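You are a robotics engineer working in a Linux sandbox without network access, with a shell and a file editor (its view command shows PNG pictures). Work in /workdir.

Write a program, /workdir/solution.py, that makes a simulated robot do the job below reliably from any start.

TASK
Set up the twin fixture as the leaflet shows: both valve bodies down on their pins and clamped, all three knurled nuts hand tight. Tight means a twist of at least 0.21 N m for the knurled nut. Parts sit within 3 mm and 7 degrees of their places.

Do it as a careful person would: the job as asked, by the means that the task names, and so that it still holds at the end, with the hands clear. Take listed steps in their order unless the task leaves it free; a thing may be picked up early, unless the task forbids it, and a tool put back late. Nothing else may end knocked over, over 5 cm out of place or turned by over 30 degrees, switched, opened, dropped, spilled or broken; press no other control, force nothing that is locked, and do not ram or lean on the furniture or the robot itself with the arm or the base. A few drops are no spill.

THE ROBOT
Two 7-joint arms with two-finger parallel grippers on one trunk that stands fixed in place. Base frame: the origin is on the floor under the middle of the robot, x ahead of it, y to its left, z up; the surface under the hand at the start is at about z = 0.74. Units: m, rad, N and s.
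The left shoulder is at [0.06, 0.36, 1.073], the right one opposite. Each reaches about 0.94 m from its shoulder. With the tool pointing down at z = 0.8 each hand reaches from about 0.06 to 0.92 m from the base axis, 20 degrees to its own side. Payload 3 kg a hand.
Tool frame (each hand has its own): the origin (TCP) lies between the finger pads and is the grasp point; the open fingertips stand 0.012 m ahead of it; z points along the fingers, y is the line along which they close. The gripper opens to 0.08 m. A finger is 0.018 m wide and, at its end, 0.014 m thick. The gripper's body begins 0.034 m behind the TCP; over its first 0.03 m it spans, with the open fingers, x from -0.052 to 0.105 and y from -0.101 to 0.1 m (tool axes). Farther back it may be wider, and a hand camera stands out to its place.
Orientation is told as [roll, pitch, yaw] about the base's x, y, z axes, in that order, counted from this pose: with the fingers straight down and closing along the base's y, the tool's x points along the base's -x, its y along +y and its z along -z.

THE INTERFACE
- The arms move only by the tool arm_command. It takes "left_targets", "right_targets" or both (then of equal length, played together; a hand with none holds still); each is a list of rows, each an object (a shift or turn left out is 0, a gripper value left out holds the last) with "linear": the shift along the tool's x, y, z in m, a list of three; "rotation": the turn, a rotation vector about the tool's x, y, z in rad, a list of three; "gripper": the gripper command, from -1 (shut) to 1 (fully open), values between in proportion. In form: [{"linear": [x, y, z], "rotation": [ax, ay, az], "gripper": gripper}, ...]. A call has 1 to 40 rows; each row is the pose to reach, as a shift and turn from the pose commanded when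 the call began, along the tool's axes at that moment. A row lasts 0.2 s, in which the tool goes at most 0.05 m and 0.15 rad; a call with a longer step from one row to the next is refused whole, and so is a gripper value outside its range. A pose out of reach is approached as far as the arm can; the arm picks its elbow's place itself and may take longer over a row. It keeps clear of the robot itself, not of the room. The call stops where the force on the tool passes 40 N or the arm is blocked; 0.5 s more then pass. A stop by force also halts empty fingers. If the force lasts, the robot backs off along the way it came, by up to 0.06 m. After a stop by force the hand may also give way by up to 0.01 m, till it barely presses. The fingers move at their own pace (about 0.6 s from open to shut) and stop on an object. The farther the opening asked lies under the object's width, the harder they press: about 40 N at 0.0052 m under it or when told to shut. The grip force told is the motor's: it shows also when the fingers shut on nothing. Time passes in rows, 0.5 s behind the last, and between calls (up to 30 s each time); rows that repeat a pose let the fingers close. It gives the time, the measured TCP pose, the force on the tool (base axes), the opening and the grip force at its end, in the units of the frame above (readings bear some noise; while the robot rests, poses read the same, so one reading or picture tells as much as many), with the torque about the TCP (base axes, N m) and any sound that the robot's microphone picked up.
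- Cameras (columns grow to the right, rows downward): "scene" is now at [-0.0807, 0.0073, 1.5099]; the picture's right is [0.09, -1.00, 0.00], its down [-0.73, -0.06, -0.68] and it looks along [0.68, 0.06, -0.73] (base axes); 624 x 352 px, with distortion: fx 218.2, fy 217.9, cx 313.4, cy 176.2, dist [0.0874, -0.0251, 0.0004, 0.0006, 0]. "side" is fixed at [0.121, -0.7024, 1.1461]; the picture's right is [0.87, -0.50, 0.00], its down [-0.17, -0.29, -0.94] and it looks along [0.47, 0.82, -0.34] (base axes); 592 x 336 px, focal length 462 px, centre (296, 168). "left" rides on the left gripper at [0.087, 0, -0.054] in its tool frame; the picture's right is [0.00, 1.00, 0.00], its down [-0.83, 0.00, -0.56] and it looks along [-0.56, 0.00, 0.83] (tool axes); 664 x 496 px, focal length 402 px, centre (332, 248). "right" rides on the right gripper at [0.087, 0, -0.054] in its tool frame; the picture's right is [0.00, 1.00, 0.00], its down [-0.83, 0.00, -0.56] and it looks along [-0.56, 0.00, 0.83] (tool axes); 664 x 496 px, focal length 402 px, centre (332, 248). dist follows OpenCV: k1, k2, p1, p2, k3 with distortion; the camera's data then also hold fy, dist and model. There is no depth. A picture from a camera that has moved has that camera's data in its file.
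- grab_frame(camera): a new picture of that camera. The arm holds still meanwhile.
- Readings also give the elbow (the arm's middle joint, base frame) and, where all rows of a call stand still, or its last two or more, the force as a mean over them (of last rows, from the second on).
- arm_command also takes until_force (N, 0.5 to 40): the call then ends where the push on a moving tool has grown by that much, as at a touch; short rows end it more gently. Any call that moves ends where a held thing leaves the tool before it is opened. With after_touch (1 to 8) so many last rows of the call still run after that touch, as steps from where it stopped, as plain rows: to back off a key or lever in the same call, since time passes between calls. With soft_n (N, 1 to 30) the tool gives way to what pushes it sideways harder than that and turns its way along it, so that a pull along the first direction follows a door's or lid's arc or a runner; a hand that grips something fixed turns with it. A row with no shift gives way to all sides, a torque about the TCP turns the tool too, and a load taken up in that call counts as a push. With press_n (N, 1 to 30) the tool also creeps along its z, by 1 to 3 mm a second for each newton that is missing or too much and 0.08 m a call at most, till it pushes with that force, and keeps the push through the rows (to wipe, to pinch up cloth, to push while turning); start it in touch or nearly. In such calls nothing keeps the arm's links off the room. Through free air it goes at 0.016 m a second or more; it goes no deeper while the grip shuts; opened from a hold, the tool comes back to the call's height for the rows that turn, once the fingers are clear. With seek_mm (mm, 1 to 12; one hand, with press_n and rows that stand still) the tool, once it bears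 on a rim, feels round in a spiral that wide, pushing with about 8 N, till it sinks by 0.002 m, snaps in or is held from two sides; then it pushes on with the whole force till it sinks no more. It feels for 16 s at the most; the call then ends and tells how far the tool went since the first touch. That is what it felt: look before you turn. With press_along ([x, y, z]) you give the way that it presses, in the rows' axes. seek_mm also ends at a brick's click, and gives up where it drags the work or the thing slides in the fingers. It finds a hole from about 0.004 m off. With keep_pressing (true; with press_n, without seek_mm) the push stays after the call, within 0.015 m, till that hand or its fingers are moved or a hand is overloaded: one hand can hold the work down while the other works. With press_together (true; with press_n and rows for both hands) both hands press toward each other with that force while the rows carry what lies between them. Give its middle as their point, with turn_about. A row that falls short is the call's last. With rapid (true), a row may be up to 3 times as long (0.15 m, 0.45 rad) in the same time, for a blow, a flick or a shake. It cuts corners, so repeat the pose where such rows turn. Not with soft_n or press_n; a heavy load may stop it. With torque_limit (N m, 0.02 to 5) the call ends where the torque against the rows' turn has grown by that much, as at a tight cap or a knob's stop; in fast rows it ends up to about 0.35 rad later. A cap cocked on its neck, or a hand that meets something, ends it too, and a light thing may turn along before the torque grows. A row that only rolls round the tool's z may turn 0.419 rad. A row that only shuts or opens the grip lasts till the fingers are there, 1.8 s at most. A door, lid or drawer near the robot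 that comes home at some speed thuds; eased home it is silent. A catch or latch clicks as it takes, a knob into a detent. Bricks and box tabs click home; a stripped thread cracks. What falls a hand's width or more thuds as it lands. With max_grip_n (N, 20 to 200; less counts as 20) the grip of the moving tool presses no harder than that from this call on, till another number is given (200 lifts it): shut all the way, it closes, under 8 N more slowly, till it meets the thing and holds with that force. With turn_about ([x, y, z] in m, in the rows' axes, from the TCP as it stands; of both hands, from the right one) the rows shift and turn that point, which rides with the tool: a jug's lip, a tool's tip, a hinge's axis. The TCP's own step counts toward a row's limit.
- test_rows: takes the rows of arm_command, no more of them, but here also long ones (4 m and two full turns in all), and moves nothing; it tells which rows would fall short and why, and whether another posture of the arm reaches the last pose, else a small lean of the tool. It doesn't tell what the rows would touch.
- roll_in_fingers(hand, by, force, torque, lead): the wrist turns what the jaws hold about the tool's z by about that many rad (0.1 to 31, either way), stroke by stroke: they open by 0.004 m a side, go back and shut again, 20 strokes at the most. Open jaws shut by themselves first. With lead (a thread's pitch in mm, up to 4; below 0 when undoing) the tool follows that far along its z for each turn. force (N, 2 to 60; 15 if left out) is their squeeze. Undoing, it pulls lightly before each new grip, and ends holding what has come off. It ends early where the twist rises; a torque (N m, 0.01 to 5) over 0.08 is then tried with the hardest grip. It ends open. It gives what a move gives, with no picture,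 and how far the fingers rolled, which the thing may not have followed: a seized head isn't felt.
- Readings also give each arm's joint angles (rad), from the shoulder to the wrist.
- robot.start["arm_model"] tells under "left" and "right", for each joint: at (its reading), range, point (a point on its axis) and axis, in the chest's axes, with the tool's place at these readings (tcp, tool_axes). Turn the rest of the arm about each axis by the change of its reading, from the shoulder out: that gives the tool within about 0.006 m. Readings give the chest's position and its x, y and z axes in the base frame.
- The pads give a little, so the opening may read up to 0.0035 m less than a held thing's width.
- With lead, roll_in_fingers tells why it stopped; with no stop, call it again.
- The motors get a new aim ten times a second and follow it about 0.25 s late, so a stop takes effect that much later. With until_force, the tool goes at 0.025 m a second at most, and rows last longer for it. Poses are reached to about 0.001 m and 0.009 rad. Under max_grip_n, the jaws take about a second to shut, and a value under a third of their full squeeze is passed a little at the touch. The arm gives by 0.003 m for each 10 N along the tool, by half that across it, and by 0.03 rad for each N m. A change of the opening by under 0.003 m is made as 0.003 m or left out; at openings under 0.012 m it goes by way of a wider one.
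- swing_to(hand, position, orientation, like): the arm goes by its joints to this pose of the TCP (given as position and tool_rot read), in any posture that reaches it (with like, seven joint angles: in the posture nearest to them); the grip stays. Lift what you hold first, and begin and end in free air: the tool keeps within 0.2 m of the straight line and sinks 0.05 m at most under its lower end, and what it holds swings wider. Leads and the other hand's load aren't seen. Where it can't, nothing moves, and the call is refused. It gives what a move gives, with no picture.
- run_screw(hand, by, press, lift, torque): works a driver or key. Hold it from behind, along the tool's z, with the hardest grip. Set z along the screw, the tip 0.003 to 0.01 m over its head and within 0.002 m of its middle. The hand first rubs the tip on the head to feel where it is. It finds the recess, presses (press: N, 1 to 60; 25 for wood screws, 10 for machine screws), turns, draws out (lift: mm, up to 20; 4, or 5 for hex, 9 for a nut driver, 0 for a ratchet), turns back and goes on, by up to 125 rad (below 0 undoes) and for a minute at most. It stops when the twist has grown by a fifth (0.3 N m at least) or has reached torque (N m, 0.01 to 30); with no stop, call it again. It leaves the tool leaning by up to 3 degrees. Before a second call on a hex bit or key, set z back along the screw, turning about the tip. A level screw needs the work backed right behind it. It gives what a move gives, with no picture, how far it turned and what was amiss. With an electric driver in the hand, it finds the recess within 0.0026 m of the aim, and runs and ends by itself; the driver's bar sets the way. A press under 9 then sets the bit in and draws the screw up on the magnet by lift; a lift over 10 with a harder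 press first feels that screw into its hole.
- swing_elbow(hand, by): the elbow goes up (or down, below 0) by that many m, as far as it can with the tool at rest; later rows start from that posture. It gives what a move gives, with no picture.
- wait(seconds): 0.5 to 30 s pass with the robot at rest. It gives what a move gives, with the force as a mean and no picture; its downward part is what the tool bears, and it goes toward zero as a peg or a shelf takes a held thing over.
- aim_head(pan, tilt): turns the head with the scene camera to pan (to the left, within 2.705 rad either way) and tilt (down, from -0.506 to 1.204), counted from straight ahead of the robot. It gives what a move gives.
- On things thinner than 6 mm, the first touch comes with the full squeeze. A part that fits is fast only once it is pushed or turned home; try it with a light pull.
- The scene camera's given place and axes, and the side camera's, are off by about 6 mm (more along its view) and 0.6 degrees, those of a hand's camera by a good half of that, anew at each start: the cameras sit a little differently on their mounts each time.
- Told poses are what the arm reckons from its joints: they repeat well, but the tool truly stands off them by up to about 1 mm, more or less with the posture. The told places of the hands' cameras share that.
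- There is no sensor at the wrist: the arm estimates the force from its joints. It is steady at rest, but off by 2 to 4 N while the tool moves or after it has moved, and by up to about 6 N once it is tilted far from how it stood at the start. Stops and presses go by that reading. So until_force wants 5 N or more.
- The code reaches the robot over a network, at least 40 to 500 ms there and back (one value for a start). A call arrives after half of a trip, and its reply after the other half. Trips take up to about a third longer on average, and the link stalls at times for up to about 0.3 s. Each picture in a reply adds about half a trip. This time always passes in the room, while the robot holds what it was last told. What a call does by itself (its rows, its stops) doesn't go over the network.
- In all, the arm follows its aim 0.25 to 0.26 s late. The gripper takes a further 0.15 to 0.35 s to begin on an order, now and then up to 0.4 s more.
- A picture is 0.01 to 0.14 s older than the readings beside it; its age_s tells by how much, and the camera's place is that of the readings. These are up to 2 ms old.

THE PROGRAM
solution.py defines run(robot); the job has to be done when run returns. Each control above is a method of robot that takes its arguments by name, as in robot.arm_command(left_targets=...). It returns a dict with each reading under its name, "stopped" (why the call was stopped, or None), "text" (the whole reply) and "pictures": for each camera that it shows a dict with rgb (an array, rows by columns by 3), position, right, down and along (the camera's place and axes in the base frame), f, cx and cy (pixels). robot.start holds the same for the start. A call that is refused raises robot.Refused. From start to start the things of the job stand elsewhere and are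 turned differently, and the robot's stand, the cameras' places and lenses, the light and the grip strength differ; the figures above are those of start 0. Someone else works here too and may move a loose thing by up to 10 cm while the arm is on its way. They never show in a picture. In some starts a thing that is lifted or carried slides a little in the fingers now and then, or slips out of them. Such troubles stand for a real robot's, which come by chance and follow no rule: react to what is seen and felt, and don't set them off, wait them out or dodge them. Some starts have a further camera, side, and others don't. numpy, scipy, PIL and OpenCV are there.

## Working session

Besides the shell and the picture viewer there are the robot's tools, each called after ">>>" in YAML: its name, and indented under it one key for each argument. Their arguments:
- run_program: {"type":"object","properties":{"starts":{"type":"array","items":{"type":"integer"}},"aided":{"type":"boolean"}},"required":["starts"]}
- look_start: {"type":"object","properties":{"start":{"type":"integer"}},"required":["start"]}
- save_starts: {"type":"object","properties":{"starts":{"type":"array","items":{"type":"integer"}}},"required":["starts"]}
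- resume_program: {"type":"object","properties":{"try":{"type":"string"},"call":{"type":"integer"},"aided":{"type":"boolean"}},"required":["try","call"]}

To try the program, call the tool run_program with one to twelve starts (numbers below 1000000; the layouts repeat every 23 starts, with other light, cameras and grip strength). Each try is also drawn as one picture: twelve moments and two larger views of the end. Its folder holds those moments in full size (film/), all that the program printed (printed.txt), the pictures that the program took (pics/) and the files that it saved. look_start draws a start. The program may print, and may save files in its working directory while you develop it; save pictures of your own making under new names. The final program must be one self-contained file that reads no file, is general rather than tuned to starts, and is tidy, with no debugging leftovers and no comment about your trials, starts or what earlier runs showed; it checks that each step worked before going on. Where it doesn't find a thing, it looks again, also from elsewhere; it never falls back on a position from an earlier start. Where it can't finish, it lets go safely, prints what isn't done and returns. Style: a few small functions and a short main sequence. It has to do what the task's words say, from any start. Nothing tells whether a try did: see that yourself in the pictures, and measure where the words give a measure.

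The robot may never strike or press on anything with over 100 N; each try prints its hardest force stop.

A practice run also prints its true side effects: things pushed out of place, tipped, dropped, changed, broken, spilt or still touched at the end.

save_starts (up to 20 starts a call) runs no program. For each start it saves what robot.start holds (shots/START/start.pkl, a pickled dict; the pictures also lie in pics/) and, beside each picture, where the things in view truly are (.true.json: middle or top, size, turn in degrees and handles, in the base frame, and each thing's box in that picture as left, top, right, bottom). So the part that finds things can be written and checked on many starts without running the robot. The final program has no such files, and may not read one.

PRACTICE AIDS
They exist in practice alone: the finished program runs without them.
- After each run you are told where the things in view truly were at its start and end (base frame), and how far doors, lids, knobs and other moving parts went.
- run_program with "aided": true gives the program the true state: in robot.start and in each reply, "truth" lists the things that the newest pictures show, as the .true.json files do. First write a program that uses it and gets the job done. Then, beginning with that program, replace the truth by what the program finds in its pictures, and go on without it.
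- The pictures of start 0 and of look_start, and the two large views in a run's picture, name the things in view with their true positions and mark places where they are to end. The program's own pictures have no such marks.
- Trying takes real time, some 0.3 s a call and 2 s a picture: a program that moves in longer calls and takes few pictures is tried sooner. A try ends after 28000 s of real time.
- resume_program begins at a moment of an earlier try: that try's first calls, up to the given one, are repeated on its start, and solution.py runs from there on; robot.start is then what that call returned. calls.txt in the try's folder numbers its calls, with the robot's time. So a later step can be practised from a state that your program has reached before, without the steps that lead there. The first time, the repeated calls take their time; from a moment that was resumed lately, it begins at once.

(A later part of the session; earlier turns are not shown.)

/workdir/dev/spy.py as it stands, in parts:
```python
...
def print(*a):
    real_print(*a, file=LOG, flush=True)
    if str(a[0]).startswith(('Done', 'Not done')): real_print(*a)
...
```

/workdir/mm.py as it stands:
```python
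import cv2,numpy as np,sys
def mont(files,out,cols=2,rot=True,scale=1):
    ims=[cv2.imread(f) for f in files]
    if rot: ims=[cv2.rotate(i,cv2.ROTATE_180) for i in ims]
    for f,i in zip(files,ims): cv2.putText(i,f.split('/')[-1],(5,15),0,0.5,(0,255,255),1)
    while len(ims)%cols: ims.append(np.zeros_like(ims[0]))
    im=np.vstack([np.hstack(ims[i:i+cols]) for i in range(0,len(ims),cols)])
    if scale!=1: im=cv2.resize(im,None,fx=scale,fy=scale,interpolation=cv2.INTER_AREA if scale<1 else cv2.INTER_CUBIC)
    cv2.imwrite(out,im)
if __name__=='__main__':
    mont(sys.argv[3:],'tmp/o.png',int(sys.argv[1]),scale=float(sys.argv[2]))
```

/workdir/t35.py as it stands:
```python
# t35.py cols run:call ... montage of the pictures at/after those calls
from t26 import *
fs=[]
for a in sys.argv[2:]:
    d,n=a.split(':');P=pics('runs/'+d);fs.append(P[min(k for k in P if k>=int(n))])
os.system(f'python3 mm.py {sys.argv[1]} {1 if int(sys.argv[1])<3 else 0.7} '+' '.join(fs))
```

>>> run_program:
  starts: [100,101,102,103,104,105,106,107,108,109,110,111]

```text
start 100: the program ran to its end; ended at 1232 s after 468 calls; force stops 0; side effects: none; picture: runs/019_start100/film.png
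truly, at the start (base frame, m): locating pin middle [0.588, 0.517, 0.757], turned -103.0 degrees; locating pin middle [0.412, 0.07, 0.757], turned 140.0 degrees; locating pin middle [0.455, -0.057, 0.757], turned 160.0 degrees; locating pin middle [0.716, 0.216, 0.757], turned 43.0 degrees; heel post middle [0.727, 0.128, 0.764], turned -178.0 degrees; valve body middle [0.508, 0.411, 0.75], turned 101.0 degrees; strap clamp middle [0.544, -0.417, 0.746], turned 34.0 degrees; heel post middle [0.712, -0.002, 0.764], turned 172.0 degrees; valve body middle [0.46, 0.252, 0.75], turned -27.0 degrees; strap clamp middle [0.428, -0.283, 0.746], turned -90.0 degrees; bridge clamp middle [0.534, -0.156, 0.748], turned 18.0 degrees; thick washer middle [0.697, -0.187, 0.763], turned -125.0 degrees; thick washer middle [0.662, -0.236, 0.763], turned -125.0 degrees; thick washer middle [0.628, -0.285, 0.763], turned -125.0 degrees; knurled nut middle [0.495, 0.115, 0.749], turned 105.0 degrees; knurled nut middle [0.546, -0.285, 0.749], turned -131.0 degrees
truly, at the end (base frame, m): locating pin middle [0.59, 0.122, 0.765], turned -164.0 degrees; locating pin middle [0.59, 0.022, 0.765], turned 126.0 degrees; locating pin middle [0.59, -0.022, 0.765], turned 144.0 degrees; locating pin middle [0.59, 0.078, 0.765], turned 29.0 degrees; heel post middle [0.59, 0.184, 0.772], turned 124.0 degrees; valve body middle [0.59, 0.1, 0.78], turned 90.0 degrees; strap clamp middle [0.591, -0.061, 0.796], turned 90.0 degrees; heel post middle [0.59, -0.084, 0.772], turned -140.0 degrees; valve body middle [0.59, 0.0, 0.78], turned -90.0 degrees; strap clamp middle [0.591, 0.16, 0.796], turned -90.0 degrees; bridge clamp middle [0.591, 0.05, 0.793], turned 90.0 degrees; thick washer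 middle [0.59, 0.05, 0.804], turned -94.0 degrees; thick washer middle [0.59, -0.055, 0.804], turned -79.0 degrees; knurled nut middle [0.59, 0.154, 0.816], turned 97.0 degrees; knurled nut middle [0.59, -0.054, 0.816], turned -31.0 degrees; knurled nut middle [0.59, 0.05, 0.816], turned -94.0 degrees
Done: all parts are seated and the nuts are tight.

start 101: the program ran to its end; ended at 1317 s after 558 calls; force stops 0; side effects: none; picture: runs/019_start101/film.png
truly, at the start (base frame, m): locating pin middle [0.817, 0.299, 0.757], turned -76.0 degrees; locating pin middle [0.598, 0.197, 0.757], turned 122.0 degrees; locating pin middle [0.769, 0.485, 0.757], turned 141.0 degrees; locating pin middle [0.852, 0.381, 0.757], turned 110.0 degrees; heel post middle [0.52, 0.163, 0.764], turned -110.0 degrees; valve body middle [0.79, 0.195, 0.75], turned 71.0 degrees; strap clamp middle [0.565, 0.088, 0.746], turned -97.0 degrees; heel post middle [0.485, 0.254, 0.764], turned 159.0 degrees; valve body middle [0.537, 0.455, 0.75], turned -102.0 degrees; strap clamp middle [0.516, -0.374, 0.746], turned 0.0 degrees; bridge clamp middle [0.854, -0.41, 0.748], turned -158.0 degrees; thick washer middle [0.761, -0.169, 0.763], turned -63.0 degrees; thick washer middle [0.789, -0.222, 0.763], turned -63.0 degrees; thick washer middle [0.816, -0.275, 0.763], turned -63.0 degrees; knurled nut middle [0.567, -0.266, 0.749], turned -158.0 degrees; knurled nut middle [0.783, 0.07, 0.749], turned 150.0 degrees
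truly, at the end (base frame, m): locating pin middle [0.69, 0.022, 0.765], turned -89.0 degrees; locating pin middle [0.69, -0.022, 0.765], turned 46.0 degrees; locating pin middle [0.69, 0.122, 0.765], turned 110.0 degrees; locating pin middle [0.69, 0.078, 0.765], turned 31.0 degrees; heel post middle [0.69, -0.084, 0.772], turned -125.0 degrees; valve body middle [0.69, -0.001, 0.78], turned 89.0 degrees; strap clamp middle [0.691, 0.161, 0.796], turned -89.0 degrees; heel post middle [0.69, 0.184, 0.772], turned 144.0 degrees; valve body middle [0.691, 0.1, 0.78], turned -90.0 degrees; strap clamp middle [0.69, -0.061, 0.796], turned 91.0 degrees; bridge clamp middle [0.691, 0.05, 0.793], turned -90.0 degrees; thick washer middle [0.69, 0.154, 0.804], turned -91.0 degrees; thick washer middle [0.69, 0.049, 0.804], turned -46.0 degrees; thick washer middle [0.69, -0.055, 0.804], turned -59.0 degrees; knurled nut middle [0.69, 0.05, 0.816], turned -151.0 degrees; knurled nut middle [0.69, 0.154, 0.816], turned -36.0 degrees
Done: all parts are seated and the nuts are tight.

start 102: the program ran to its end; ended at 1564 s after 618 calls; force stops 0; side effects: none; picture: runs/019_start102/film.png
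truly, at the start (base frame, m): locating pin middle [0.599, 0.501, 0.757], turned 38.0 degrees; locating pin middle [0.51, 0.49, 0.757], turned 153.0 degrees; locating pin middle [0.714, 0.307, 0.757], turned -47.0 degrees; locating pin middle [0.449, 0.138, 0.749], turned 91.0 degrees; heel post middle [0.378, 0.493, 0.764], turned -177.0 degrees; valve body middle [0.412, 0.321, 0.75], turned -103.0 degrees; strap clamp middle [0.5, -0.266, 0.746], turned 163.0 degrees; heel post middle [0.365, 0.017, 0.764], turned 36.0 degrees; valve body middle [0.404, 0.194, 0.75], turned 163.0 degrees; strap clamp middle [0.681, -0.425, 0.746], turned 161.0 degrees; bridge clamp middle [0.442, -0.391, 0.748], turned -52.0 degrees; thick washer middle [0.647, -0.232, 0.763], turned -110.0 degrees; thick washer middle [0.627, -0.288, 0.763], turned -110.0 degrees; thick washer middle [0.607, -0.345, 0.763], turned -110.0 degrees; knurled nut middle [0.656, -0.012, 0.749], turned 144.0 degrees; knurled nut middle [0.386, -0.098, 0.749], turned 149.0 degrees
truly, at the end (base frame, m): locating pin middle [0.54, -0.028, 0.765], turned -7.0 degrees; locating pin middle [0.54, -0.072, 0.765], turned 116.0 degrees; locating pin middle [0.54, 0.028, 0.765], turned 45.0 degrees; locating pin middle [0.54, 0.072, 0.765], turned -105.0 degrees; heel post middle [0.54, 0.134, 0.772], turned 123.0 degrees; valve body middle [0.541, 0.05, 0.78], turned -90.0 degrees; strap clamp middle [0.54, 0.111, 0.796], turned -90.0 degrees; heel post middle [0.54, -0.134, 0.772], turned 19.0 degrees; valve body middle [0.54, -0.05, 0.78], turned 90.0 degrees; strap clamp middle [0.54, -0.111, 0.796], turned 90.0 degrees; bridge clamp middle [0.539, 0.0, 0.793], turned -90.0 degrees; thick washer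 middle [0.54, -0.001, 0.804], turned -65.0 degrees; thick washer middle [0.539, -0.104, 0.804], turned -128.0 degrees; knurled nut middle [0.54, 0.104, 0.816], turned -75.0 degrees; knurled nut middle [0.54, 0.0, 0.816], turned -142.0 degrees; knurled nut middle [0.54, -0.104, 0.816], turned 32.0 degrees
Done: all parts are seated and the nuts are tight.

start 103: the program ran to its end; ended at 1156 s after 383 calls; force stops 0; side effects: none; picture: runs/019_start103/film.png
truly, at the start (base frame, m): locating pin middle [0.712, 0.304, 0.757], turned 53.0 degrees; locating pin middle [0.64, 0.337, 0.749], turned 113.0 degrees; locating pin middle [0.785, 0.01, 0.757], turned -120.0 degrees; locating pin middle [0.547, 0.442, 0.757], turned 171.0 degrees; heel post middle [0.803, 0.222, 0.764], turned -37.0 degrees; valve body middle [0.572, 0.201, 0.75], turned -69.0 degrees; strap clamp middle [0.527, -0.078, 0.746], turned 121.0 degrees; heel post middle [0.801, 0.442, 0.764], turned 17.0 degrees; valve body middle [0.789, 0.14, 0.75], turned -131.0 degrees; strap clamp middle [0.592, -0.175, 0.746], turned 135.0 degrees; bridge clamp middle [0.498, 0.13, 0.748], turned -92.0 degrees; thick washer middle [0.838, -0.147, 0.763], turned -96.0 degrees; thick washer middle [0.832, -0.207, 0.763], turned -96.0 degrees; thick washer middle [0.825, -0.267, 0.763], turned -96.0 degrees; knurled nut middle [0.749, -0.236, 0.749], turned 81.0 degrees; knurled nut middle [0.599, -0.323, 0.749], turned -122.0 degrees
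truly, at the end (base frame, m): locating pin middle [0.69, 0.072, 0.765], turned 36.0 degrees; locating pin middle [0.69, 0.028, 0.765], turned -136.0 degrees; locating pin middle [0.69, 0.128, 0.765], turned 125.0 degrees; heel post middle [0.69, -0.034, 0.772], turned 37.0 degrees; valve body middle [0.691, 0.15, 0.78], turned -90.0 degrees; strap clamp middle [0.691, 0.21, 0.796], turned -90.0 degrees; heel post middle [0.69, 0.234, 0.772], turned -14.0 degrees; valve body middle [0.691, 0.049, 0.78], turned -90.0 degrees; strap clamp middle [0.69, -0.011, 0.796], turned 90.0 degrees; bridge clamp middle [0.689, 0.1, 0.793], turned -90.0 degrees; thick washer middle [0.69, 0.203, 0.804], turned -26.0 degrees; thick washer middle [0.69, 0.099, 0.804], turned 24.0 degrees; thick washer middle [0.689, -0.004, 0.804], turned -52.0 degrees; knurled nut middle [0.69, 0.204, 0.816], turned -140.0 degrees; knurled nut middle [0.69, 0.1, 0.816], turned -105.0 degrees; knurled nut middle [0.69, -0.004, 0.816], turned 5.0 degrees
Done: all parts are seated and the nuts are tight.

start 104: the program ran to its end; ended at 1302 s after 551 calls; force stops 0; side effects: none; picture: runs/019_start104/film.png
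truly, at the start (base frame, m): locating pin middle [0.718, 0.335, 0.757], turned 29.0 degrees; locating pin middle [0.647, 0.17, 0.757], turned -32.0 degrees; locating pin middle [0.475, 0.169, 0.757], turned -80.0 degrees; locating pin middle [0.761, 0.466, 0.757], turned 13.0 degrees; heel post middle [0.651, 0.013, 0.764], turned -122.0 degrees; valve body middle [0.357, 0.218, 0.75], turned 103.0 degrees; strap clamp middle [0.49, -0.201, 0.746], turned 7.0 degrees; heel post middle [0.676, 0.328, 0.764], turned -137.0 degrees; valve body middle [0.363, 0.399, 0.75], turned 78.0 degrees; strap clamp middle [0.356, -0.216, 0.746], turned 55.0 degrees; bridge clamp middle [0.349, -0.089, 0.748], turned 113.0 degrees; thick washer middle [0.662, -0.223, 0.763], turned -101.0 degrees; thick washer middle [0.651, -0.281, 0.763], turned -101.0 degrees; thick washer middle [0.639, -0.34, 0.763], turned -101.0 degrees; knurled nut middle [0.432, 0.034, 0.749], turned 17.0 degrees; knurled nut middle [0.421, -0.033, 0.749], turned 107.0 degrees
truly, at the end (base frame, m): locating pin middle [0.54, 0.078, 0.765], turned -1.0 degrees; locating pin middle [0.54, 0.022, 0.765], turned -91.0 degrees; locating pin middle [0.54, -0.022, 0.765], turned -76.0 degrees; locating pin middle [0.54, 0.122, 0.765], turned -7.0 degrees; heel post middle [0.54, -0.084, 0.772], turned -61.0 degrees; valve body middle [0.54, 0.0, 0.78], turned 90.0 degrees; strap clamp middle [0.54, 0.162, 0.796], turned -89.0 degrees; heel post middle [0.54, 0.184, 0.772], turned -166.0 degrees; valve body middle [0.54, 0.1, 0.78], turned 90.0 degrees; strap clamp middle [0.54, -0.062, 0.796], turned 90.0 degrees; bridge clamp middle [0.54, 0.05, 0.793], turned 90.0 degrees; thick washer middle [0.54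, 0.153, 0.804], turned -54.0 degrees; thick washer middle [0.54, 0.051, 0.804], turned -71.0 degrees; thick washer middle [0.54, -0.055, 0.804], turned -72.0 degrees; knurled nut middle [0.54, 0.154, 0.816], turned -6.0 degrees; knurled nut middle [0.54, 0.05, 0.816], turned 175.0 degrees
Done: all parts are seated and the nuts are tight.

start 105: the program ran to its end; ended at 1539 s after 588 calls; force stops 0; side effects: none; picture: runs/019_start105/film.png
truly, at the start (base frame, m): locating pin middle [0.662, 0.206, 0.749], turned 158.0 degrees; locating pin middle [0.426, 0.212, 0.757], turned 81.0 degrees; locating pin middle [0.687, 0.081, 0.757], turned -30.0 degrees; locating pin middle [0.711, 0.254, 0.757], turned 71.0 degrees; heel post middle [0.463, 0.183, 0.764], turned 28.0 degrees; valve body middle [0.485, 0.337, 0.75], turned 150.0 degrees; strap clamp middle [0.43, -0.018, 0.746], turned -15.0 degrees; heel post middle [0.559, 0.225, 0.764], turned -38.0 degrees; valve body middle [0.448, 0.08, 0.75], turned -43.0 degrees; strap clamp middle [0.478, -0.212, 0.746], turned -79.0 degrees; bridge clamp middle [0.697, -0.139, 0.748], turned 3.0 degrees; thick washer middle [0.627, -0.317, 0.763], turned -78.0 degrees; thick washer middle [0.639, -0.376, 0.763], turned -78.0 degrees; thick washer middle [0.651, -0.434, 0.763], turned -78.0 degrees; knurled nut middle [0.849, -0.388, 0.749], turned 99.0 degrees; knurled nut middle [0.718, -0.231, 0.749], turned -84.0 degrees
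truly, at the end (base frame, m): locating pin middle [0.59, 0.072, 0.765], turned -80.0 degrees; locating pin middle [0.59, -0.028, 0.765], turned 51.0 degrees; locating pin middle [0.59, -0.072, 0.765], turned 59.0 degrees; locating pin middle [0.59, 0.028, 0.765], turned 54.0 degrees; heel post middle [0.59, -0.134, 0.772], turned 15.0 degrees; valve body middle [0.59, 0.05, 0.78], turned 90.0 degrees; strap clamp middle [0.59, 0.111, 0.796], turned -90.0 degrees; heel post middle [0.59, 0.134, 0.772], turned -53.0 degrees; valve body middle [0.59, -0.051, 0.78], turned -91.0 degrees; strap clamp middle [0.59, -0.11, 0.796], turned 91.0 degrees; bridge clamp middle [0.59, 0.0, 0.793], turned -90.0 degrees; thick washer middle [0.59, 0.104, 0.804], turned -47.0 degrees; thick washer middle [0.59, 0.0, 0.804], turned -78.0 degrees; thick washer middle [0.59, -0.104, 0.804], turned -34.0 degrees; knurled nut middle [0.59, 0.0, 0.816], turned -180.0 degrees; knurled nut middle [0.59, 0.104, 0.816], turned -16.0 degrees
Done: all parts are seated and the nuts are tight.

start 106: the program ran to its end; ended at 1281 s after 413 calls; force stops 0; side effects: none; picture: runs/019_start106/film.png
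truly, at the start (base frame, m): locating pin middle [0.502, 0.386, 0.757], turned 177.0 degrees; locating pin middle [0.77, 0.588, 0.757], turned -165.0 degrees; locating pin middle [0.761, 0.165, 0.757], turned 6.0 degrees; locating pin middle [0.761, 0.344, 0.757], turned -86.0 degrees; heel post middle [0.765, 0.527, 0.764], turned -87.0 degrees; valve body middle [0.518, 0.264, 0.75], turned 106.0 degrees; strap clamp middle [0.815, -0.192, 0.746], turned 101.0 degrees; heel post middle [0.894, 0.58, 0.764], turned -85.0 degrees; valve body middle [0.454, 0.539, 0.75], turned 75.0 degrees; strap clamp middle [0.484, 0.111, 0.746], turned 13.0 degrees; bridge clamp middle [0.607, -0.08, 0.748], turned -53.0 degrees; thick washer middle [0.674, -0.07, 0.763], turned -91.0 degrees; thick washer middle [0.673, -0.13, 0.763], turned -91.0 degrees; thick washer middle [0.672, -0.19, 0.763], turned -91.0 degrees; knurled nut middle [0.751, -0.225, 0.749], turned 145.0 degrees; knurled nut middle [0.536, -0.07, 0.749], turned -58.0 degrees
truly, at the end (base frame, m): locating pin middle [0.64, 0.178, 0.765], turned 144.0 degrees; locating pin middle [0.64, 0.222, 0.765], turned -166.0 degrees; locating pin middle [0.64, 0.078, 0.765], turned -9.0 degrees; locating pin middle [0.64, 0.122, 0.765], turned -116.0 degrees; heel post middle [0.64, 0.016, 0.772], turned -132.0 degrees; valve body middle [0.64, 0.099, 0.78], turned 89.0 degrees; strap clamp middle [0.639, 0.039, 0.796], turned 91.0 degrees; heel post middle [0.64, 0.284, 0.772], turned -177.0 degrees; valve body middle [0.64, 0.201, 0.78], turned 90.0 degrees; strap clamp middle [0.64, 0.261, 0.796], turned -90.0 degrees; bridge clamp middle [0.639, 0.15, 0.793], turned -90.0 degrees; thick washer middle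 [0.64, 0.254, 0.804], turned -106.0 degrees; thick washer middle [0.64, 0.15, 0.804], turned -107.0 degrees; thick washer middle [0.639, 0.046, 0.804], turned -90.0 degrees; knurled nut middle [0.64, 0.046, 0.816], turned -150.0 degrees; knurled nut middle [0.64, 0.15, 0.816], turned 32.0 degrees
Done: all parts are seated and the nuts are tight.

start 107: the program ran to its end; ended at 1269 s after 440 calls; force stops 1, the hardest at 40 N; side effects: none; picture: runs/019_start107/film.png
truly, at the start (base frame, m): locating pin middle [0.675, 0.497, 0.757], turned 43.0 degrees; locating pin middle [0.415, 0.087, 0.757], turned -151.0 degrees; locating pin middle [0.406, 0.135, 0.757], turned -82.0 degrees; locating pin middle [0.713, 0.2, 0.757], turned -21.0 degrees; heel post middle [0.542, 0.228, 0.764], turned 175.0 degrees; valve body middle [0.759, 0.351, 0.75], turned 151.0 degrees; strap clamp middle [0.48, 0.073, 0.746], turned -65.0 degrees; heel post middle [0.451, 0.532, 0.764], turned 25.0 degrees; valve body middle [0.482, 0.363, 0.75], turned 36.0 degrees; strap clamp middle [0.423, -0.018, 0.746], turned -150.0 degrees; bridge clamp middle [0.667, -0.477, 0.748], turned -99.0 degrees; thick washer middle [0.721, -0.093, 0.763], turned -123.0 degrees; thick washer middle [0.688, -0.144, 0.763], turned -123.0 degrees; thick washer middle [0.656, -0.194, 0.763], turned -123.0 degrees; knurled nut middle [0.501, -0.175, 0.749], turned 29.0 degrees; knurled nut middle [0.741, -0.303, 0.749], turned -22.0 degrees
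truly, at the end (base frame, m): locating pin middle [0.59, 0.122, 0.765], turned 30.0 degrees; locating pin middle [0.59, -0.022, 0.765], turned -135.0 degrees; locating pin middle [0.59, 0.022, 0.765], turned -113.0 degrees; locating pin middle [0.59, 0.078, 0.765], turned -66.0 degrees; heel post middle [0.59, -0.084, 0.772], turned -170.0 degrees; valve body middle [0.59, 0.0, 0.78], turned 90.0 degrees; strap clamp middle [0.591, 0.162, 0.796], turned -90.0 degrees; heel post middle [0.59, 0.184, 0.772], turned -36.0 degrees; valve body middle [0.591, 0.1, 0.78], turned -90.0 degrees; strap clamp middle [0.589, -0.06, 0.796], turned 91.0 degrees; bridge clamp middle [0.591, 0.051, 0.793], turned -90.0 degrees; thick washer middle [0.59, 0.154, 0.804], turned -77.0 degrees; thick washer middle [0.59, 0.05, 0.804], turned -123.0 degrees; thick washer middle [0.59, -0.054, 0.804], turned -91.0 degrees; knurled nut middle [0.59, 0.154, 0.816], turned 114.0 degrees; knurled nut middle [0.59, 0.05, 0.816], turned -16.0 degrees
Done: all parts are seated and the nuts are tight.

start 108: the program ran to its end; ended at 1516 s after 521 calls; force stops 0; side effects: none; picture: runs/019_start108/film.png
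truly, at the start (base frame, m): locating pin middle [0.599, 0.04, 0.757], turned 7.0 degrees; locating pin middle [0.638, 0.112, 0.757], turned 150.0 degrees; locating pin middle [0.949, 0.3, 0.757], turned 85.0 degrees; locating pin middle [0.702, 0.231, 0.757], turned 170.0 degrees; heel post middle [0.558, 0.173, 0.764], turned 132.0 degrees; valve body middle [0.627, 0.38, 0.75], turned -153.0 degrees; strap clamp middle [0.606, -0.335, 0.746], turned -91.0 degrees; heel post middle [0.835, 0.393, 0.764], turned 164.0 degrees; valve body middle [0.588, -0.025, 0.75], turned 21.0 degrees; strap clamp middle [0.682, -0.304, 0.746], turned 126.0 degrees; bridge clamp middle [0.582, -0.109, 0.748], turned -175.0 degrees; thick washer middle [0.836, -0.278, 0.763], turned -96.0 degrees; thick washer middle [0.829, -0.338, 0.763], turned -96.0 degrees; thick washer middle [0.823, -0.397, 0.763], turned -96.0 degrees; knurled nut middle [0.849, -0.113, 0.749], turned 6.0 degrees; knurled nut middle [0.802, -0.515, 0.749], turned 39.0 degrees
truly, at the end (base frame, m): locating pin middle [0.74, -0.122, 0.765], turned 45.0 degrees; locating pin middle [0.74, -0.078, 0.765], turned 136.0 degrees; locating pin middle [0.74, 0.022, 0.765], turned -111.0 degrees; locating pin middle [0.74, -0.022, 0.765], turned 156.0 degrees; heel post middle [0.74, -0.184, 0.772], turned 119.0 degrees; valve body middle [0.74, 0.0, 0.78], turned 90.0 degrees; strap clamp middle [0.739, -0.16, 0.796], turned 91.0 degrees; heel post middle [0.74, 0.084, 0.772], turned 134.0 degrees; valve body middle [0.74, -0.1, 0.78], turned 89.0 degrees; strap clamp middle [0.741, 0.06, 0.796], turned -90.0 degrees; bridge clamp middle [0.74, -0.049, 0.793], turned -90.0 degrees; thick washer middle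 [0.74, 0.054, 0.804], turned -46.0 degrees; thick washer middle [0.741, -0.05, 0.804], turned -16.0 degrees; thick washer middle [0.74, -0.154, 0.804], turned -45.0 degrees; knurled nut middle [0.74, 0.054, 0.816], turned -34.0 degrees; knurled nut middle [0.74, -0.154, 0.816], turned 93.0 degrees
Done: all parts are seated and the nuts are tight.

start 109: the program ran to its end; ended at 1398 s after 497 calls; force stops 0; side effects: none; picture: runs/019_start109/film.png
truly, at the start (base frame, m): locating pin middle [0.88, 0.368, 0.757], turned 114.0 degrees; locating pin middle [0.831, 0.021, 0.757], turned 110.0 degrees; locating pin middle [0.865, 0.132, 0.757], turned -2.0 degrees; locating pin middle [0.611, 0.437, 0.757], turned -163.0 degrees; heel post middle [0.592, 0.075, 0.764], turned -28.0 degrees; valve body middle [0.597, 0.302, 0.75], turned 0.0 degrees; strap clamp middle [0.612, -0.205, 0.746], turned -102.0 degrees; heel post middle [0.606, -0.061, 0.764], turned -166.0 degrees; valve body middle [0.629, 0.149, 0.75], turned 158.0 degrees; strap clamp middle [0.707, -0.541, 0.746], turned -143.0 degrees; bridge clamp middle [0.573, -0.391, 0.748], turned -96.0 degrees; thick washer middle [0.822, -0.329, 0.763], turned -125.0 degrees; thick washer middle [0.788, -0.378, 0.763], turned -125.0 degrees; thick washer middle [0.754, -0.428, 0.763], turned -125.0 degrees; knurled nut middle [0.554, -0.101, 0.749], turned 134.0 degrees; knurled nut middle [0.628, -0.347, 0.749], turned 70.0 degrees
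truly, at the end (base frame, m): locating pin middle [0.74, -0.122, 0.765], turned -36.0 degrees; locating pin middle [0.74, 0.022, 0.765], turned 170.0 degrees; locating pin middle [0.74, -0.022, 0.765], turned -32.0 degrees; locating pin middle [0.74, -0.078, 0.765], turned -179.0 degrees; heel post middle [0.74, 0.084, 0.772], turned -60.0 degrees; valve body middle [0.741, 0.0, 0.78], turned -90.0 degrees; strap clamp middle [0.741, 0.062, 0.796], turned -90.0 degrees; heel post middle [0.74, -0.184, 0.772], turned -149.0 degrees; valve body middle [0.74, -0.101, 0.78], turned 90.0 degrees; strap clamp middle [0.74, -0.161, 0.796], turned 91.0 degrees; bridge clamp middle [0.741, -0.05, 0.793], turned -90.0 degrees; thick washer middle [0.739, 0.054, 0.804], turned -136.0 degrees; thick washer middle [0.741, -0.051, 0.804], turned -35.0 degrees; thick washer middle [0.74, -0.155, 0.804], turned -76.0 degrees; knurled nut middle [0.74, -0.05, 0.816], turned 123.0 degrees; knurled nut middle [0.74, -0.154, 0.816], turned 120.0 degrees
Done: all parts are seated and the nuts are tight.

start 110: the program ran to its end; ended at 3534 s after 1723 calls; force stops 0; side effects: none; picture: runs/019_start110/film.png
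truly, at the start (base frame, m): locating pin middle [0.603, 0.443, 0.757], turned -7.0 degrees; locating pin middle [0.745, 0.345, 0.763], turned -128.0 degrees; locating pin middle [0.76, 0.097, 0.757], turned 118.0 degrees; locating pin middle [0.474, 0.174, 0.757], turned 106.0 degrees; heel post middle [0.861, 0.237, 0.764], turned -7.0 degrees; valve body middle [0.467, 0.085, 0.75], turned 82.0 degrees; strap clamp middle [0.549, -0.334, 0.746], turned -26.0 degrees; heel post middle [0.769, 0.432, 0.764], turned 111.0 degrees; valve body middle [0.747, -0.034, 0.75], turned -177.0 degrees; strap clamp middle [0.44, -0.373, 0.746], turned 96.0 degrees; bridge clamp middle [0.449, -0.232, 0.748], turned -84.0 degrees; thick washer middle [0.651, -0.263, 0.763], turned -70.0 degrees; thick washer middle [0.672, -0.319, 0.763], turned -70.0 degrees; thick washer middle [0.693, -0.375, 0.763], turned -70.0 degrees; knurled nut middle [0.573, -0.213, 0.749], turned -162.0 degrees; knurled nut middle [0.76, -0.122, 0.749], turned -81.0 degrees
truly, at the end (base frame, m): locating pin middle [0.64, -0.028, 0.765], turned 99.0 degrees; locating pin middle [0.64, 0.072, 0.765], turned 149.0 degrees; locating pin middle [0.64, 0.028, 0.765], turned -101.0 degrees; locating pin middle [0.64, -0.072, 0.765], turned 45.0 degrees; heel post middle [0.64, 0.134, 0.772], turned -48.0 degrees; valve body middle [0.64, 0.051, 0.78], turned 90.0 degrees; strap clamp middle [0.64, 0.111, 0.796], turned -90.0 degrees; heel post middle [0.64, -0.134, 0.772], turned 20.0 degrees; valve body middle [0.64, -0.05, 0.78], turned 90.0 degrees; strap clamp middle [0.639, -0.111, 0.796], turned 91.0 degrees; bridge clamp middle [0.641, 0.001, 0.793], turned -90.0 degrees; thick washer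 middle [0.64, 0.104, 0.804], turned -40.0 degrees; thick washer middle [0.64, -0.001, 0.804], turned -25.0 degrees; thick washer middle [0.64, -0.105, 0.804], turned -43.0 degrees; knurled nut middle [0.64, -0.104, 0.816], turned -142.0 degrees; knurled nut middle [0.64, 0.0, 0.816], turned -1.0 degrees
Done: all parts are seated and the nuts are tight.

start 111: the program ran to its end; ended at 1454 s after 685 calls; force stops 0; side effects: none; picture: runs/019_start111/film.png
truly, at the start (base frame, m): locating pin middle [0.593, 0.448, 0.757], turned -179.0 degrees; locating pin middle [0.467, 0.422, 0.757], turned 79.0 degrees; locating pin middle [0.629, 0.491, 0.757], turned 107.0 degrees; locating pin middle [0.784, 0.052, 0.757], turned -15.0 degrees; heel post middle [0.819, 0.346, 0.764], turned -113.0 degrees; valve body middle [0.534, 0.151, 0.75], turned 162.0 degrees; strap clamp middle [0.784, -0.078, 0.746], turned -133.0 degrees; heel post middle [0.673, 0.59, 0.764], turned -83.0 degrees; valve body middle [0.577, 0.253, 0.75], turned 21.0 degrees; strap clamp middle [0.526, -0.258, 0.746], turned -8.0 degrees; bridge clamp middle [0.518, 0.053, 0.748], turned 63.0 degrees; thick washer middle [0.788, -0.183, 0.763], turned -80.0 degrees; thick washer middle [0.798, -0.242, 0.763], turned -80.0 degrees; thick washer middle [0.809, -0.301, 0.763], turned -80.0 degrees; knurled nut middle [0.577, 0.038, 0.749], turned -19.0 degrees; knurled nut middle [0.63, -0.175, 0.749], turned -162.0 degrees
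truly, at the end (base frame, m): locating pin middle [0.69, 0.072, 0.765], turned 137.0 degrees; locating pin middle [0.69, 0.172, 0.765], turned 42.0 degrees; locating pin middle [0.69, 0.128, 0.765], turned 31.0 degrees; locating pin middle [0.69, 0.028, 0.765], turned -1.0 degrees; heel post middle [0.69, -0.034, 0.772], turned -85.0 degrees; valve body middle [0.69, 0.049, 0.78], turned 90.0 degrees; strap clamp middle [0.691, 0.21, 0.796], turned -88.0 degrees; heel post middle [0.69, 0.234, 0.772], turned -129.0 degrees; valve body middle [0.69, 0.15, 0.78], turned -91.0 degrees; strap clamp middle [0.69, -0.012, 0.796], turned 90.0 degrees; bridge clamp middle [0.69, 0.099, 0.793], turned 90.0 degrees; thick washer middle [0.69, 0.204, 0.804], turned -31.0 degrees; thick washer middle [0.69, 0.1, 0.804], turned -39.0 degrees; thick washer middle [0.69, -0.005, 0.804], turned -36.0 degrees; knurled nut middle [0.69, 0.204, 0.816], turned -22.0 degrees; knurled nut middle [0.69, 0.1, 0.816], turned -118.0 degrees
Done: all parts are seated and the nuts are tight.
```

```bash
cd /workdir; cp -r src tmp/src_v7; cat > brief2.py <<'E'
import sys,re
# very short: troubles, twists, stopovers
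for d in sys.argv[1:]:
    o=[];cur='';tw=[]
    for l in open(f'{d}/log.txt'):
        m=re.match(r'#(\d+) t(\d+) ([a-z ]+?) (ROUGH )?(STOPOVER )?(left|right) c([\d.]+)',l)
        if m:
            cur=f'#{m[1]} {m[3].split()[-1] if "clamp" not in m[3] else m[3].split()[0]}'
            if m[5]:o.append(cur+(' ROUGH' if m[4] else ' stop'))
        elif m:=re.match(r'[a-z_ ]+: (.*)',l):o.append(cur+' !'+('SLIP' if 'left the tool' in l else '40N' if 'limit' in l else m[1][:28]))
        elif 'twist ' in l and 'roll' not in l:tw.append(l.split()[3]+f'/{l.count("|0|")}')
        elif 'STOP [' in l and 'left the tool' not in l:o.append(l.split()[0]+' STOP '+l.split('):')[-1][:30])
        elif 'SOUND' in l and 'thud' in l:o.append('thud')
        elif l.startswith('Not done'):o.append(l.strip())
    s='; '.join(o);print(d[5:],' '.join(tw),'|',s[:900])
E
python3 brief2.py runs/019_*
```

```text
019_start100 0.43/3 0.47/2 0.46/1 | 
019_start101 0.35/3 0.30/3 0.38/3 | 
019_start102 0.37/3 0.31/3 0.29/3 | #36 pin !the grip missed; #50 pin !SLIP; #92 pin stop; #116 pin stop; #129 pin !SLIP
019_start103 0.47/1 0.47/1 0.46/1 | #72 pin stop; #145 bridge !SLIP; #265 nut stop
019_start104 0.39/3 0.40/3 0.37/3 | 
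019_start105 0.35/3 0.35/3 0.40/3 | #74 pin ROUGH; #74 pin !the grip missed; #88 pin ROUGH; #99 pin stop
019_start106 0.55/3 0.48/1 0.51/1 | 
019_start107 0.46/2 0.48/2 0.46/2 | #173 STOP  the force on the tool passed ; #169 strap !the fingers met something
019_start108 0.49/1 0.52/3 0.49/1 | #80 pin stop; #158 bridge !SLIP; #198 strap !SLIP; #213 strap stop; #251 washer !SLIP; #290 washer !SLIP; #350 nut stop
019_start109 0.47/1 0.47/2 0.40/3 | #36 pin stop; #75 pin stop; #178 strap stop; #284 nut stop
019_start110 0.36/3 0.26/3 0.39/3 | #36 pin !it would not go down; #97 pin !it would not go down; #158 pin !it would not go down; #222 pin !it would not go down; #299 pin !it would not go down; #356 pin stop; #356 pin !it would not go down; #380 pin !it would not go down; #443 pin !it would not go down; #506 pin !it would not go down; #569 pin !it would not go down; #626 pin stop; #626 pin !the fingers met something; #639 pin !it would not go down; #702 pin !it would not go down; #759 pin ROUGH; #769 pin ROUGH; #769 pin !the grip missed; #783 pin !it would not go down; #886 pin stop; #898 pin stop; #953 pin ROUGH; #963 pin stop; #975 pin !it would not go down; #1036 pin !the grip missed; #1050 pin !the grip missed; #1151 post !something is in the way; #1162 post !something is in the way; #1173 post ROUGH; #1173 post !something is in the way; #1184 post !something is in the way; #1195 post !it would not go down; #1257 post 
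019_start111 0.39/3 0.30/3 0.25/3 0.35/3 | #48 pin !it is not where it was seen; #83 pin stop; #183 strap stop; #234 washer stop
```

```bash
cd /workdir; head -42 runs/019_start110/log.txt | cut -c1-260 | sed 's/array//g; s/  */ /g'; grep -h "survey" runs/019_*/log.txt | sed 's/array//g; s/  */ /g' | cut -c1-190
```

```text
#35 t56 survey [640.9 -0.4 757.9 0. 0. 0.3] [([ 2.3, -1.9, -8.9, -0. , 0.2, -0.3]), ([ 1.7, -1.6, -1.1, 0.3, 0.1, -0.1])] [ 1.6 -3. -3. 0. 0. 0.2] leaflet 20 [('loca', 4), ('valv', 2), ('heel', 2), ('brid', 1), ('stra', 2), ('wash'
#36 t56 locating pin left c0.9 w8 (0.761,0.097,0.035) y-15 p-0 st0.667 w0.9 -> (0.641,-0.072,0.043) y-75 p-0 st0.642 w0.1
#38 t85 located [1.7 0.1 0. ] 0.0deg sc 0.91 loose 17 
#43 t98 in hand [-0.1 -0. 0.1] [0. 0.7 0. ] sc 0.68 w 7.3 
#44 t101 feel True [-0.4 1.8 13.1] F [-0.7, 0.4, 0.6]
#46 t102 in hand [-0.1 0.1 0. ] [ 0. 0.3 -0. ] sc 0.64 w 7.3 
#47 t104 feel True [-0.3 2.6 13. ] F [0.4, -0.2, 0.6]
#49 t105 in hand [-0. 0.3 0. ] [ 0. 0.4 -0. ] sc 0.62 w 7.3 
#50 t107 feel True [-1.9 1.4 12.7] F [-1.3, 1.0, 0.4]
#52 t108 in hand [-0.1 0.3 -0. ] [ 0. 0.1 -0. ] sc 0.60 w 7.3 
#53 t111 feel True [-0.8 2.3 12.8] F [-1.4, 1.1, 0.5]
#55 t112 in hand [0. 0.1 0. ] [ 0. 0.1 -0. ] sc 0.62 w 7.3 
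#56 t114 feel True [-1.2 3. 12.9] F [-1.3, 0.2, 0.4]
#58 t115 in hand [0. 0.1 0. ] [-0. 0.1 -0. ] sc 0.65 w 7.3 
#59 t117 feel True [-0.6 1. 12.9] F [-1.2, 1.2, 0.7]
#61 t118 in hand [-0.1 0.1 0. ] [ 0. 0.2 -0. ] sc 0.65 w 7.3 
#62 t120 feel True [-1.3 2.2 12.7] F [-0.2, 0.1, 1.2]
#64 t121 in hand [-0. 0. 0.] [ 0. 0.2 -0. ] sc 0.65 w 7.3 
#65 t123 feel True [-1.4 1.5 12.7] F [-0.2, 0.3, 1.8]
#67 t124 in hand [-0. -0. 0.] [ 0. 0.2 -0. ] sc 0.62 w 7.3 
#68 t126 feel True [-1.3 1.5 12.6] F [-1.5, 0.7, 0.4]
#70 t127 in hand [-0. 0.1 0. ] [ 0. 0.1 -0. ] sc 0.62 w 7.3 
#71 t130 feel True [-1.7 2.7 12.9] F [-0.4, 0.2, 0.2]
#73 t130 in hand [0. 0. 0.] [-0. 0.1 -0. ] sc 0.62 w 7.3 
#74 t133 feel True [-0.5 1.8 12.9] F [-1.5, 0.6, 1.0]
#76 t134 in hand [0. 0. 0.] [ 0. 0.2 -0. ] sc 0.62 w 7.3 
#77 t136 feel True [-0.3 1.6 12.9] F [-0.1, 0.3, 1.2]
#79 t137 in hand [-0. 0. 0.] [ 0. 0.2 -0. ] sc 0.62 w 7.3 
#80 t140 feel True [-0.7 1.7 12.9] F [0.3, 0.1, 0.0]
#82 t140 in hand [-0. 0. 0.] [ 0. 0.1 -0. ] sc 0.64 w 7.3 
#83 t143 feel True [-0. 1.8 12.8] F [-1.1, 0.5, 0.7]
#86 t150 in hand [-0.8 0. -0. ] [ 0.1 0.1 -0. ] sc 0.61 w 7.3 
#87 t153 feel False [-2.1 0.7 0.6] F [-2.4, 0.5, 1.2]
locating pin: it would not go down
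#88 t154 feel True [ 0.3 -0.1 199.9] F [-1.8, 0.7, 1.8]
#96 t166 seated False [0. 0. 0.] 0.0 
#96 t166 seated False [0. 0. 0.] 0.0 
#96 t166 seated False [0. 0. 0.] 0.0 
#96 t166 stray [(([-166.3, 174.6, -3. ]), 0.93, 0), (([-35.5, 443.8, -3. ]), 0.92, 0), (([105.1, 344.4, 3. ]), 0.49, 0), (([ 88. , 104. , -11.1]), 0.75, 90)]
#96 t166 search -> False [(([473.9, 173.4, 754.9]), 0.93, 1), (([603.4, 443.1, 754.9]), 0.92, 1), (([744.4, 344.5, 760.9]), 0.49, 1), (([728.5, 103.9, 746.9]), 0.75, 0)] TRUE []
#97 t166 locating pin left c0.9 w8 (0.474,0.173,0.035) y-75 p-0 st0.377 w-0.1 -> (0.641,-0.072,0.043) y-90 p-0 st0.642 w-0.1
#99 t178 located [ 1.4 -1. 0. ] 0.0deg sc 0.85 loose 17 
#35 t59 survey [590.2 50.4 760.2 0. 0. 0.1] [([1.2, 2.3, 2.5, 0.1, 0.1, 0.4]), ([ 1.6, -2.3, -7.7, 0. , -0.2, 0.5])] [-0.1 -2. 1.2 0. 0. 0.3] leaflet 20 [('loca', 4), ('valv', 2), ('heel', 2
#35 t58 survey [689.6 49.3 760.5 0. 0. -0.2] [([1.2, 1.8, 7.9, 0.3, 0. , 0.2]), ([-1.5, -1.8, -4.4, -0.2, 0.2, 0.2])] [-1. 0.9 0.3 0. 0. -0.2] leaflet 20 [('loca', 4), ('valv', 2), ('heel', 
#35 t65 survey [540.5 0.4 760.2 0. 0. -0.2] [([ 0.4, -1.6, -8.2, -0.2, -0.1, -0.2]), ([-2.2, -0.1, -4.1, 0.1, -0.1, -0.1])] [-0.1 2.9 -0.2 0. 0. -0.2] leaflet 20 [('loca', 4), ('valv', 2), (
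#35 t56 survey [689.3 98.7 759.7 0. 0. -0.3] [([ 0.9, 0.7, -7.6, -0.1, -0.2, 0.4]), ([-0.1, -1. , 8.7, -0.1, 0.3, 0.1])] [-0.4 0.9 -1.2 0. 0. -0.2] leaflet 20 [('loca', 4), ('valv', 2), ('he
#35 t55 survey [540. 50.2 760.4 0. 0. 0.1] [([-3.3, -2.1, -2.3, -0.2, -0. , -0.5]), ([ 0. , 2. , -1.1, -0.2, 0.1, -0.3])] [ 1.7 -1.5 0.5 0. 0. 0.1] leaflet 20 [('loca', 4), ('valv', 2), ('he
#35 t56 survey [589.7 -0.9 760.1 0. 0. -0.1] [([-1. , -2.3, -3. , 0. , -0.1, 0.2]), ([0.7, 3.7, 0.4, 0.1, 0.4, 0.1])] [ 0.7 0.7 -0.4 0. 0. -0.3] leaflet 20 [('loca', 4), ('valv', 2), ('heel'
#35 t68 survey [639.4 150.4 759.5 0. 0. 0.1] [([-1.7, -2.2, -5.5, -0.2, -0.4, 0.2]), ([ 0.3, 0.8, 1.1, -0.1, -0.3, -0.1])] [ 0. 1.4 -1.2 0. 0. -0.1] leaflet 20 [('loca', 4), ('valv', 2), ('h
#35 t55 survey [590. 51. 760.3 0. 0. -0.2] [([ 1.3, -1.1, 3. , 0.2, -0.4, -0. ]), ([ 1.7, -2.6, 0.1, -0. , -0.1, 0.1])] [-0.9 1.2 3.1 0. 0. -0.1] leaflet 20 [('loca', 4), ('valv', 2), ('heel
#35 t62 survey [739.7 -50.5 760.1 0. 0. -0.1] [([-0.7, 1.1, -0.3, 0.2, -0.3, -0.2]), ([-1. , -0.3, -1.2, 0.2, -0.1, -0.2])] [ 0.5 -0.6 -1.2 0. 0. -0.1] leaflet 20 [('loca', 4), ('valv', 2), 
#35 t61 survey [740.2 -50.6 759.6 0. 0. -0. ] [([ 1.2, 1.2, -8.1, -0.4, 0.1, -0.1]), ([ 1.2, 0.4, -3.2, -0.1, 0.2, 0.1])] [ 1.1 0.1 -1.1 0. 0. -0.1] leaflet 20 [('loca', 4), ('valv', 2), ('h
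#35 t56 survey [640.9 -0.4 757.9 0. 0. 0.3] [([ 2.3, -1.9, -8.9, -0. , 0.2, -0.3]), ([ 1.7, -1.6, -1.1, 0.3, 0.1, -0.1])] [ 1.6 -3. -3. 0. 0. 0.2] leaflet 20 [('loca', 4), ('valv', 2), ('hee
#35 t60 survey [690.2 99.6 760.1 0. 0. -0.1] [([ 0.3, -1.3, -1.2, 0.3, 0. , 0. ]), ([ 1.3, 0.4, 3. , -0.2, 0.2, 0.1])] [ 0.2 1.3 -0.2 0. 0. -0. ] leaflet 20 [('loca', 4), ('valv', 2), ('heel
```

```bash
cd /workdir; cat t33.py; python3 t35.py 3 019_start110:29 019_start110:31 019_start110:33 019_start110:35 019_start110:43 019_start110:46
```

```text
# rebuild the bench from the survey pictures of runs and compare with truth
from t16 import *
from t26 import pics
from multiprocessing import Pool
def survey(d):
    f=sorted(glob.glob(d+'/state_*.b64'))[0];B0=state(f);n=int(f[-8:-4]);P=pics(d)
    ks=[k for k in sorted(P) if k<=n][-16:]
    V=[view_of(P[k],Calibration(*B0.cal['right' in P[k]])) for k in ks]
    return V,B0
def one(d):
    V,B0=survey(d);t0=time.time();B=Bench(B0.fixture,V,[]);s=int(d.split('start')[1]);T=truth(s);o=f'{d[5:]} {time.time()-t0:.0f}s {[len(B.of(k)) for k in KINDS]}'
    for p in B.loose:
        t=min(T,key=lambda t:norm(np.array(t['centre'])-p.middle));e=(np.array(t['centre'])-p.middle)*1e3
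        if 3.5<norm(e)<20 or abs(e[2])>2.5 and norm(e)<20 or p.score<0.5:o+=f'\n    {p.kind.name[:6]} sc {p.score:.2f} z {p.middle[2]*1e3:.0f} err {e.round(1)} {t["name"]}'
    m=np.maximum(B.ground,relief(B.solids()));im=cv2.applyColorMap(np.clip(np.sqrt(np.clip(m-B.z,0,1))*900,0,255).astype(np.uint8),cv2.COLORMAP_JET)
    im[abs(B.ground-B.z-RACK)<1e-4]=255
    im=im[::-1,::-1][60:460,120:820].copy();cv2.putText(im,d[5:],(5,390),0,1,(255,255,255),2)
    return o,cv2.resize(im,(490,280),interpolation=cv2.INTER_AREA)[...,::-1]
if __name__=='__main__':
    R=Pool(2).map(one,sys.argv[1:]);print('\n'.join(r[0] for r in R));sheet([r[1] for r in R],3)
```

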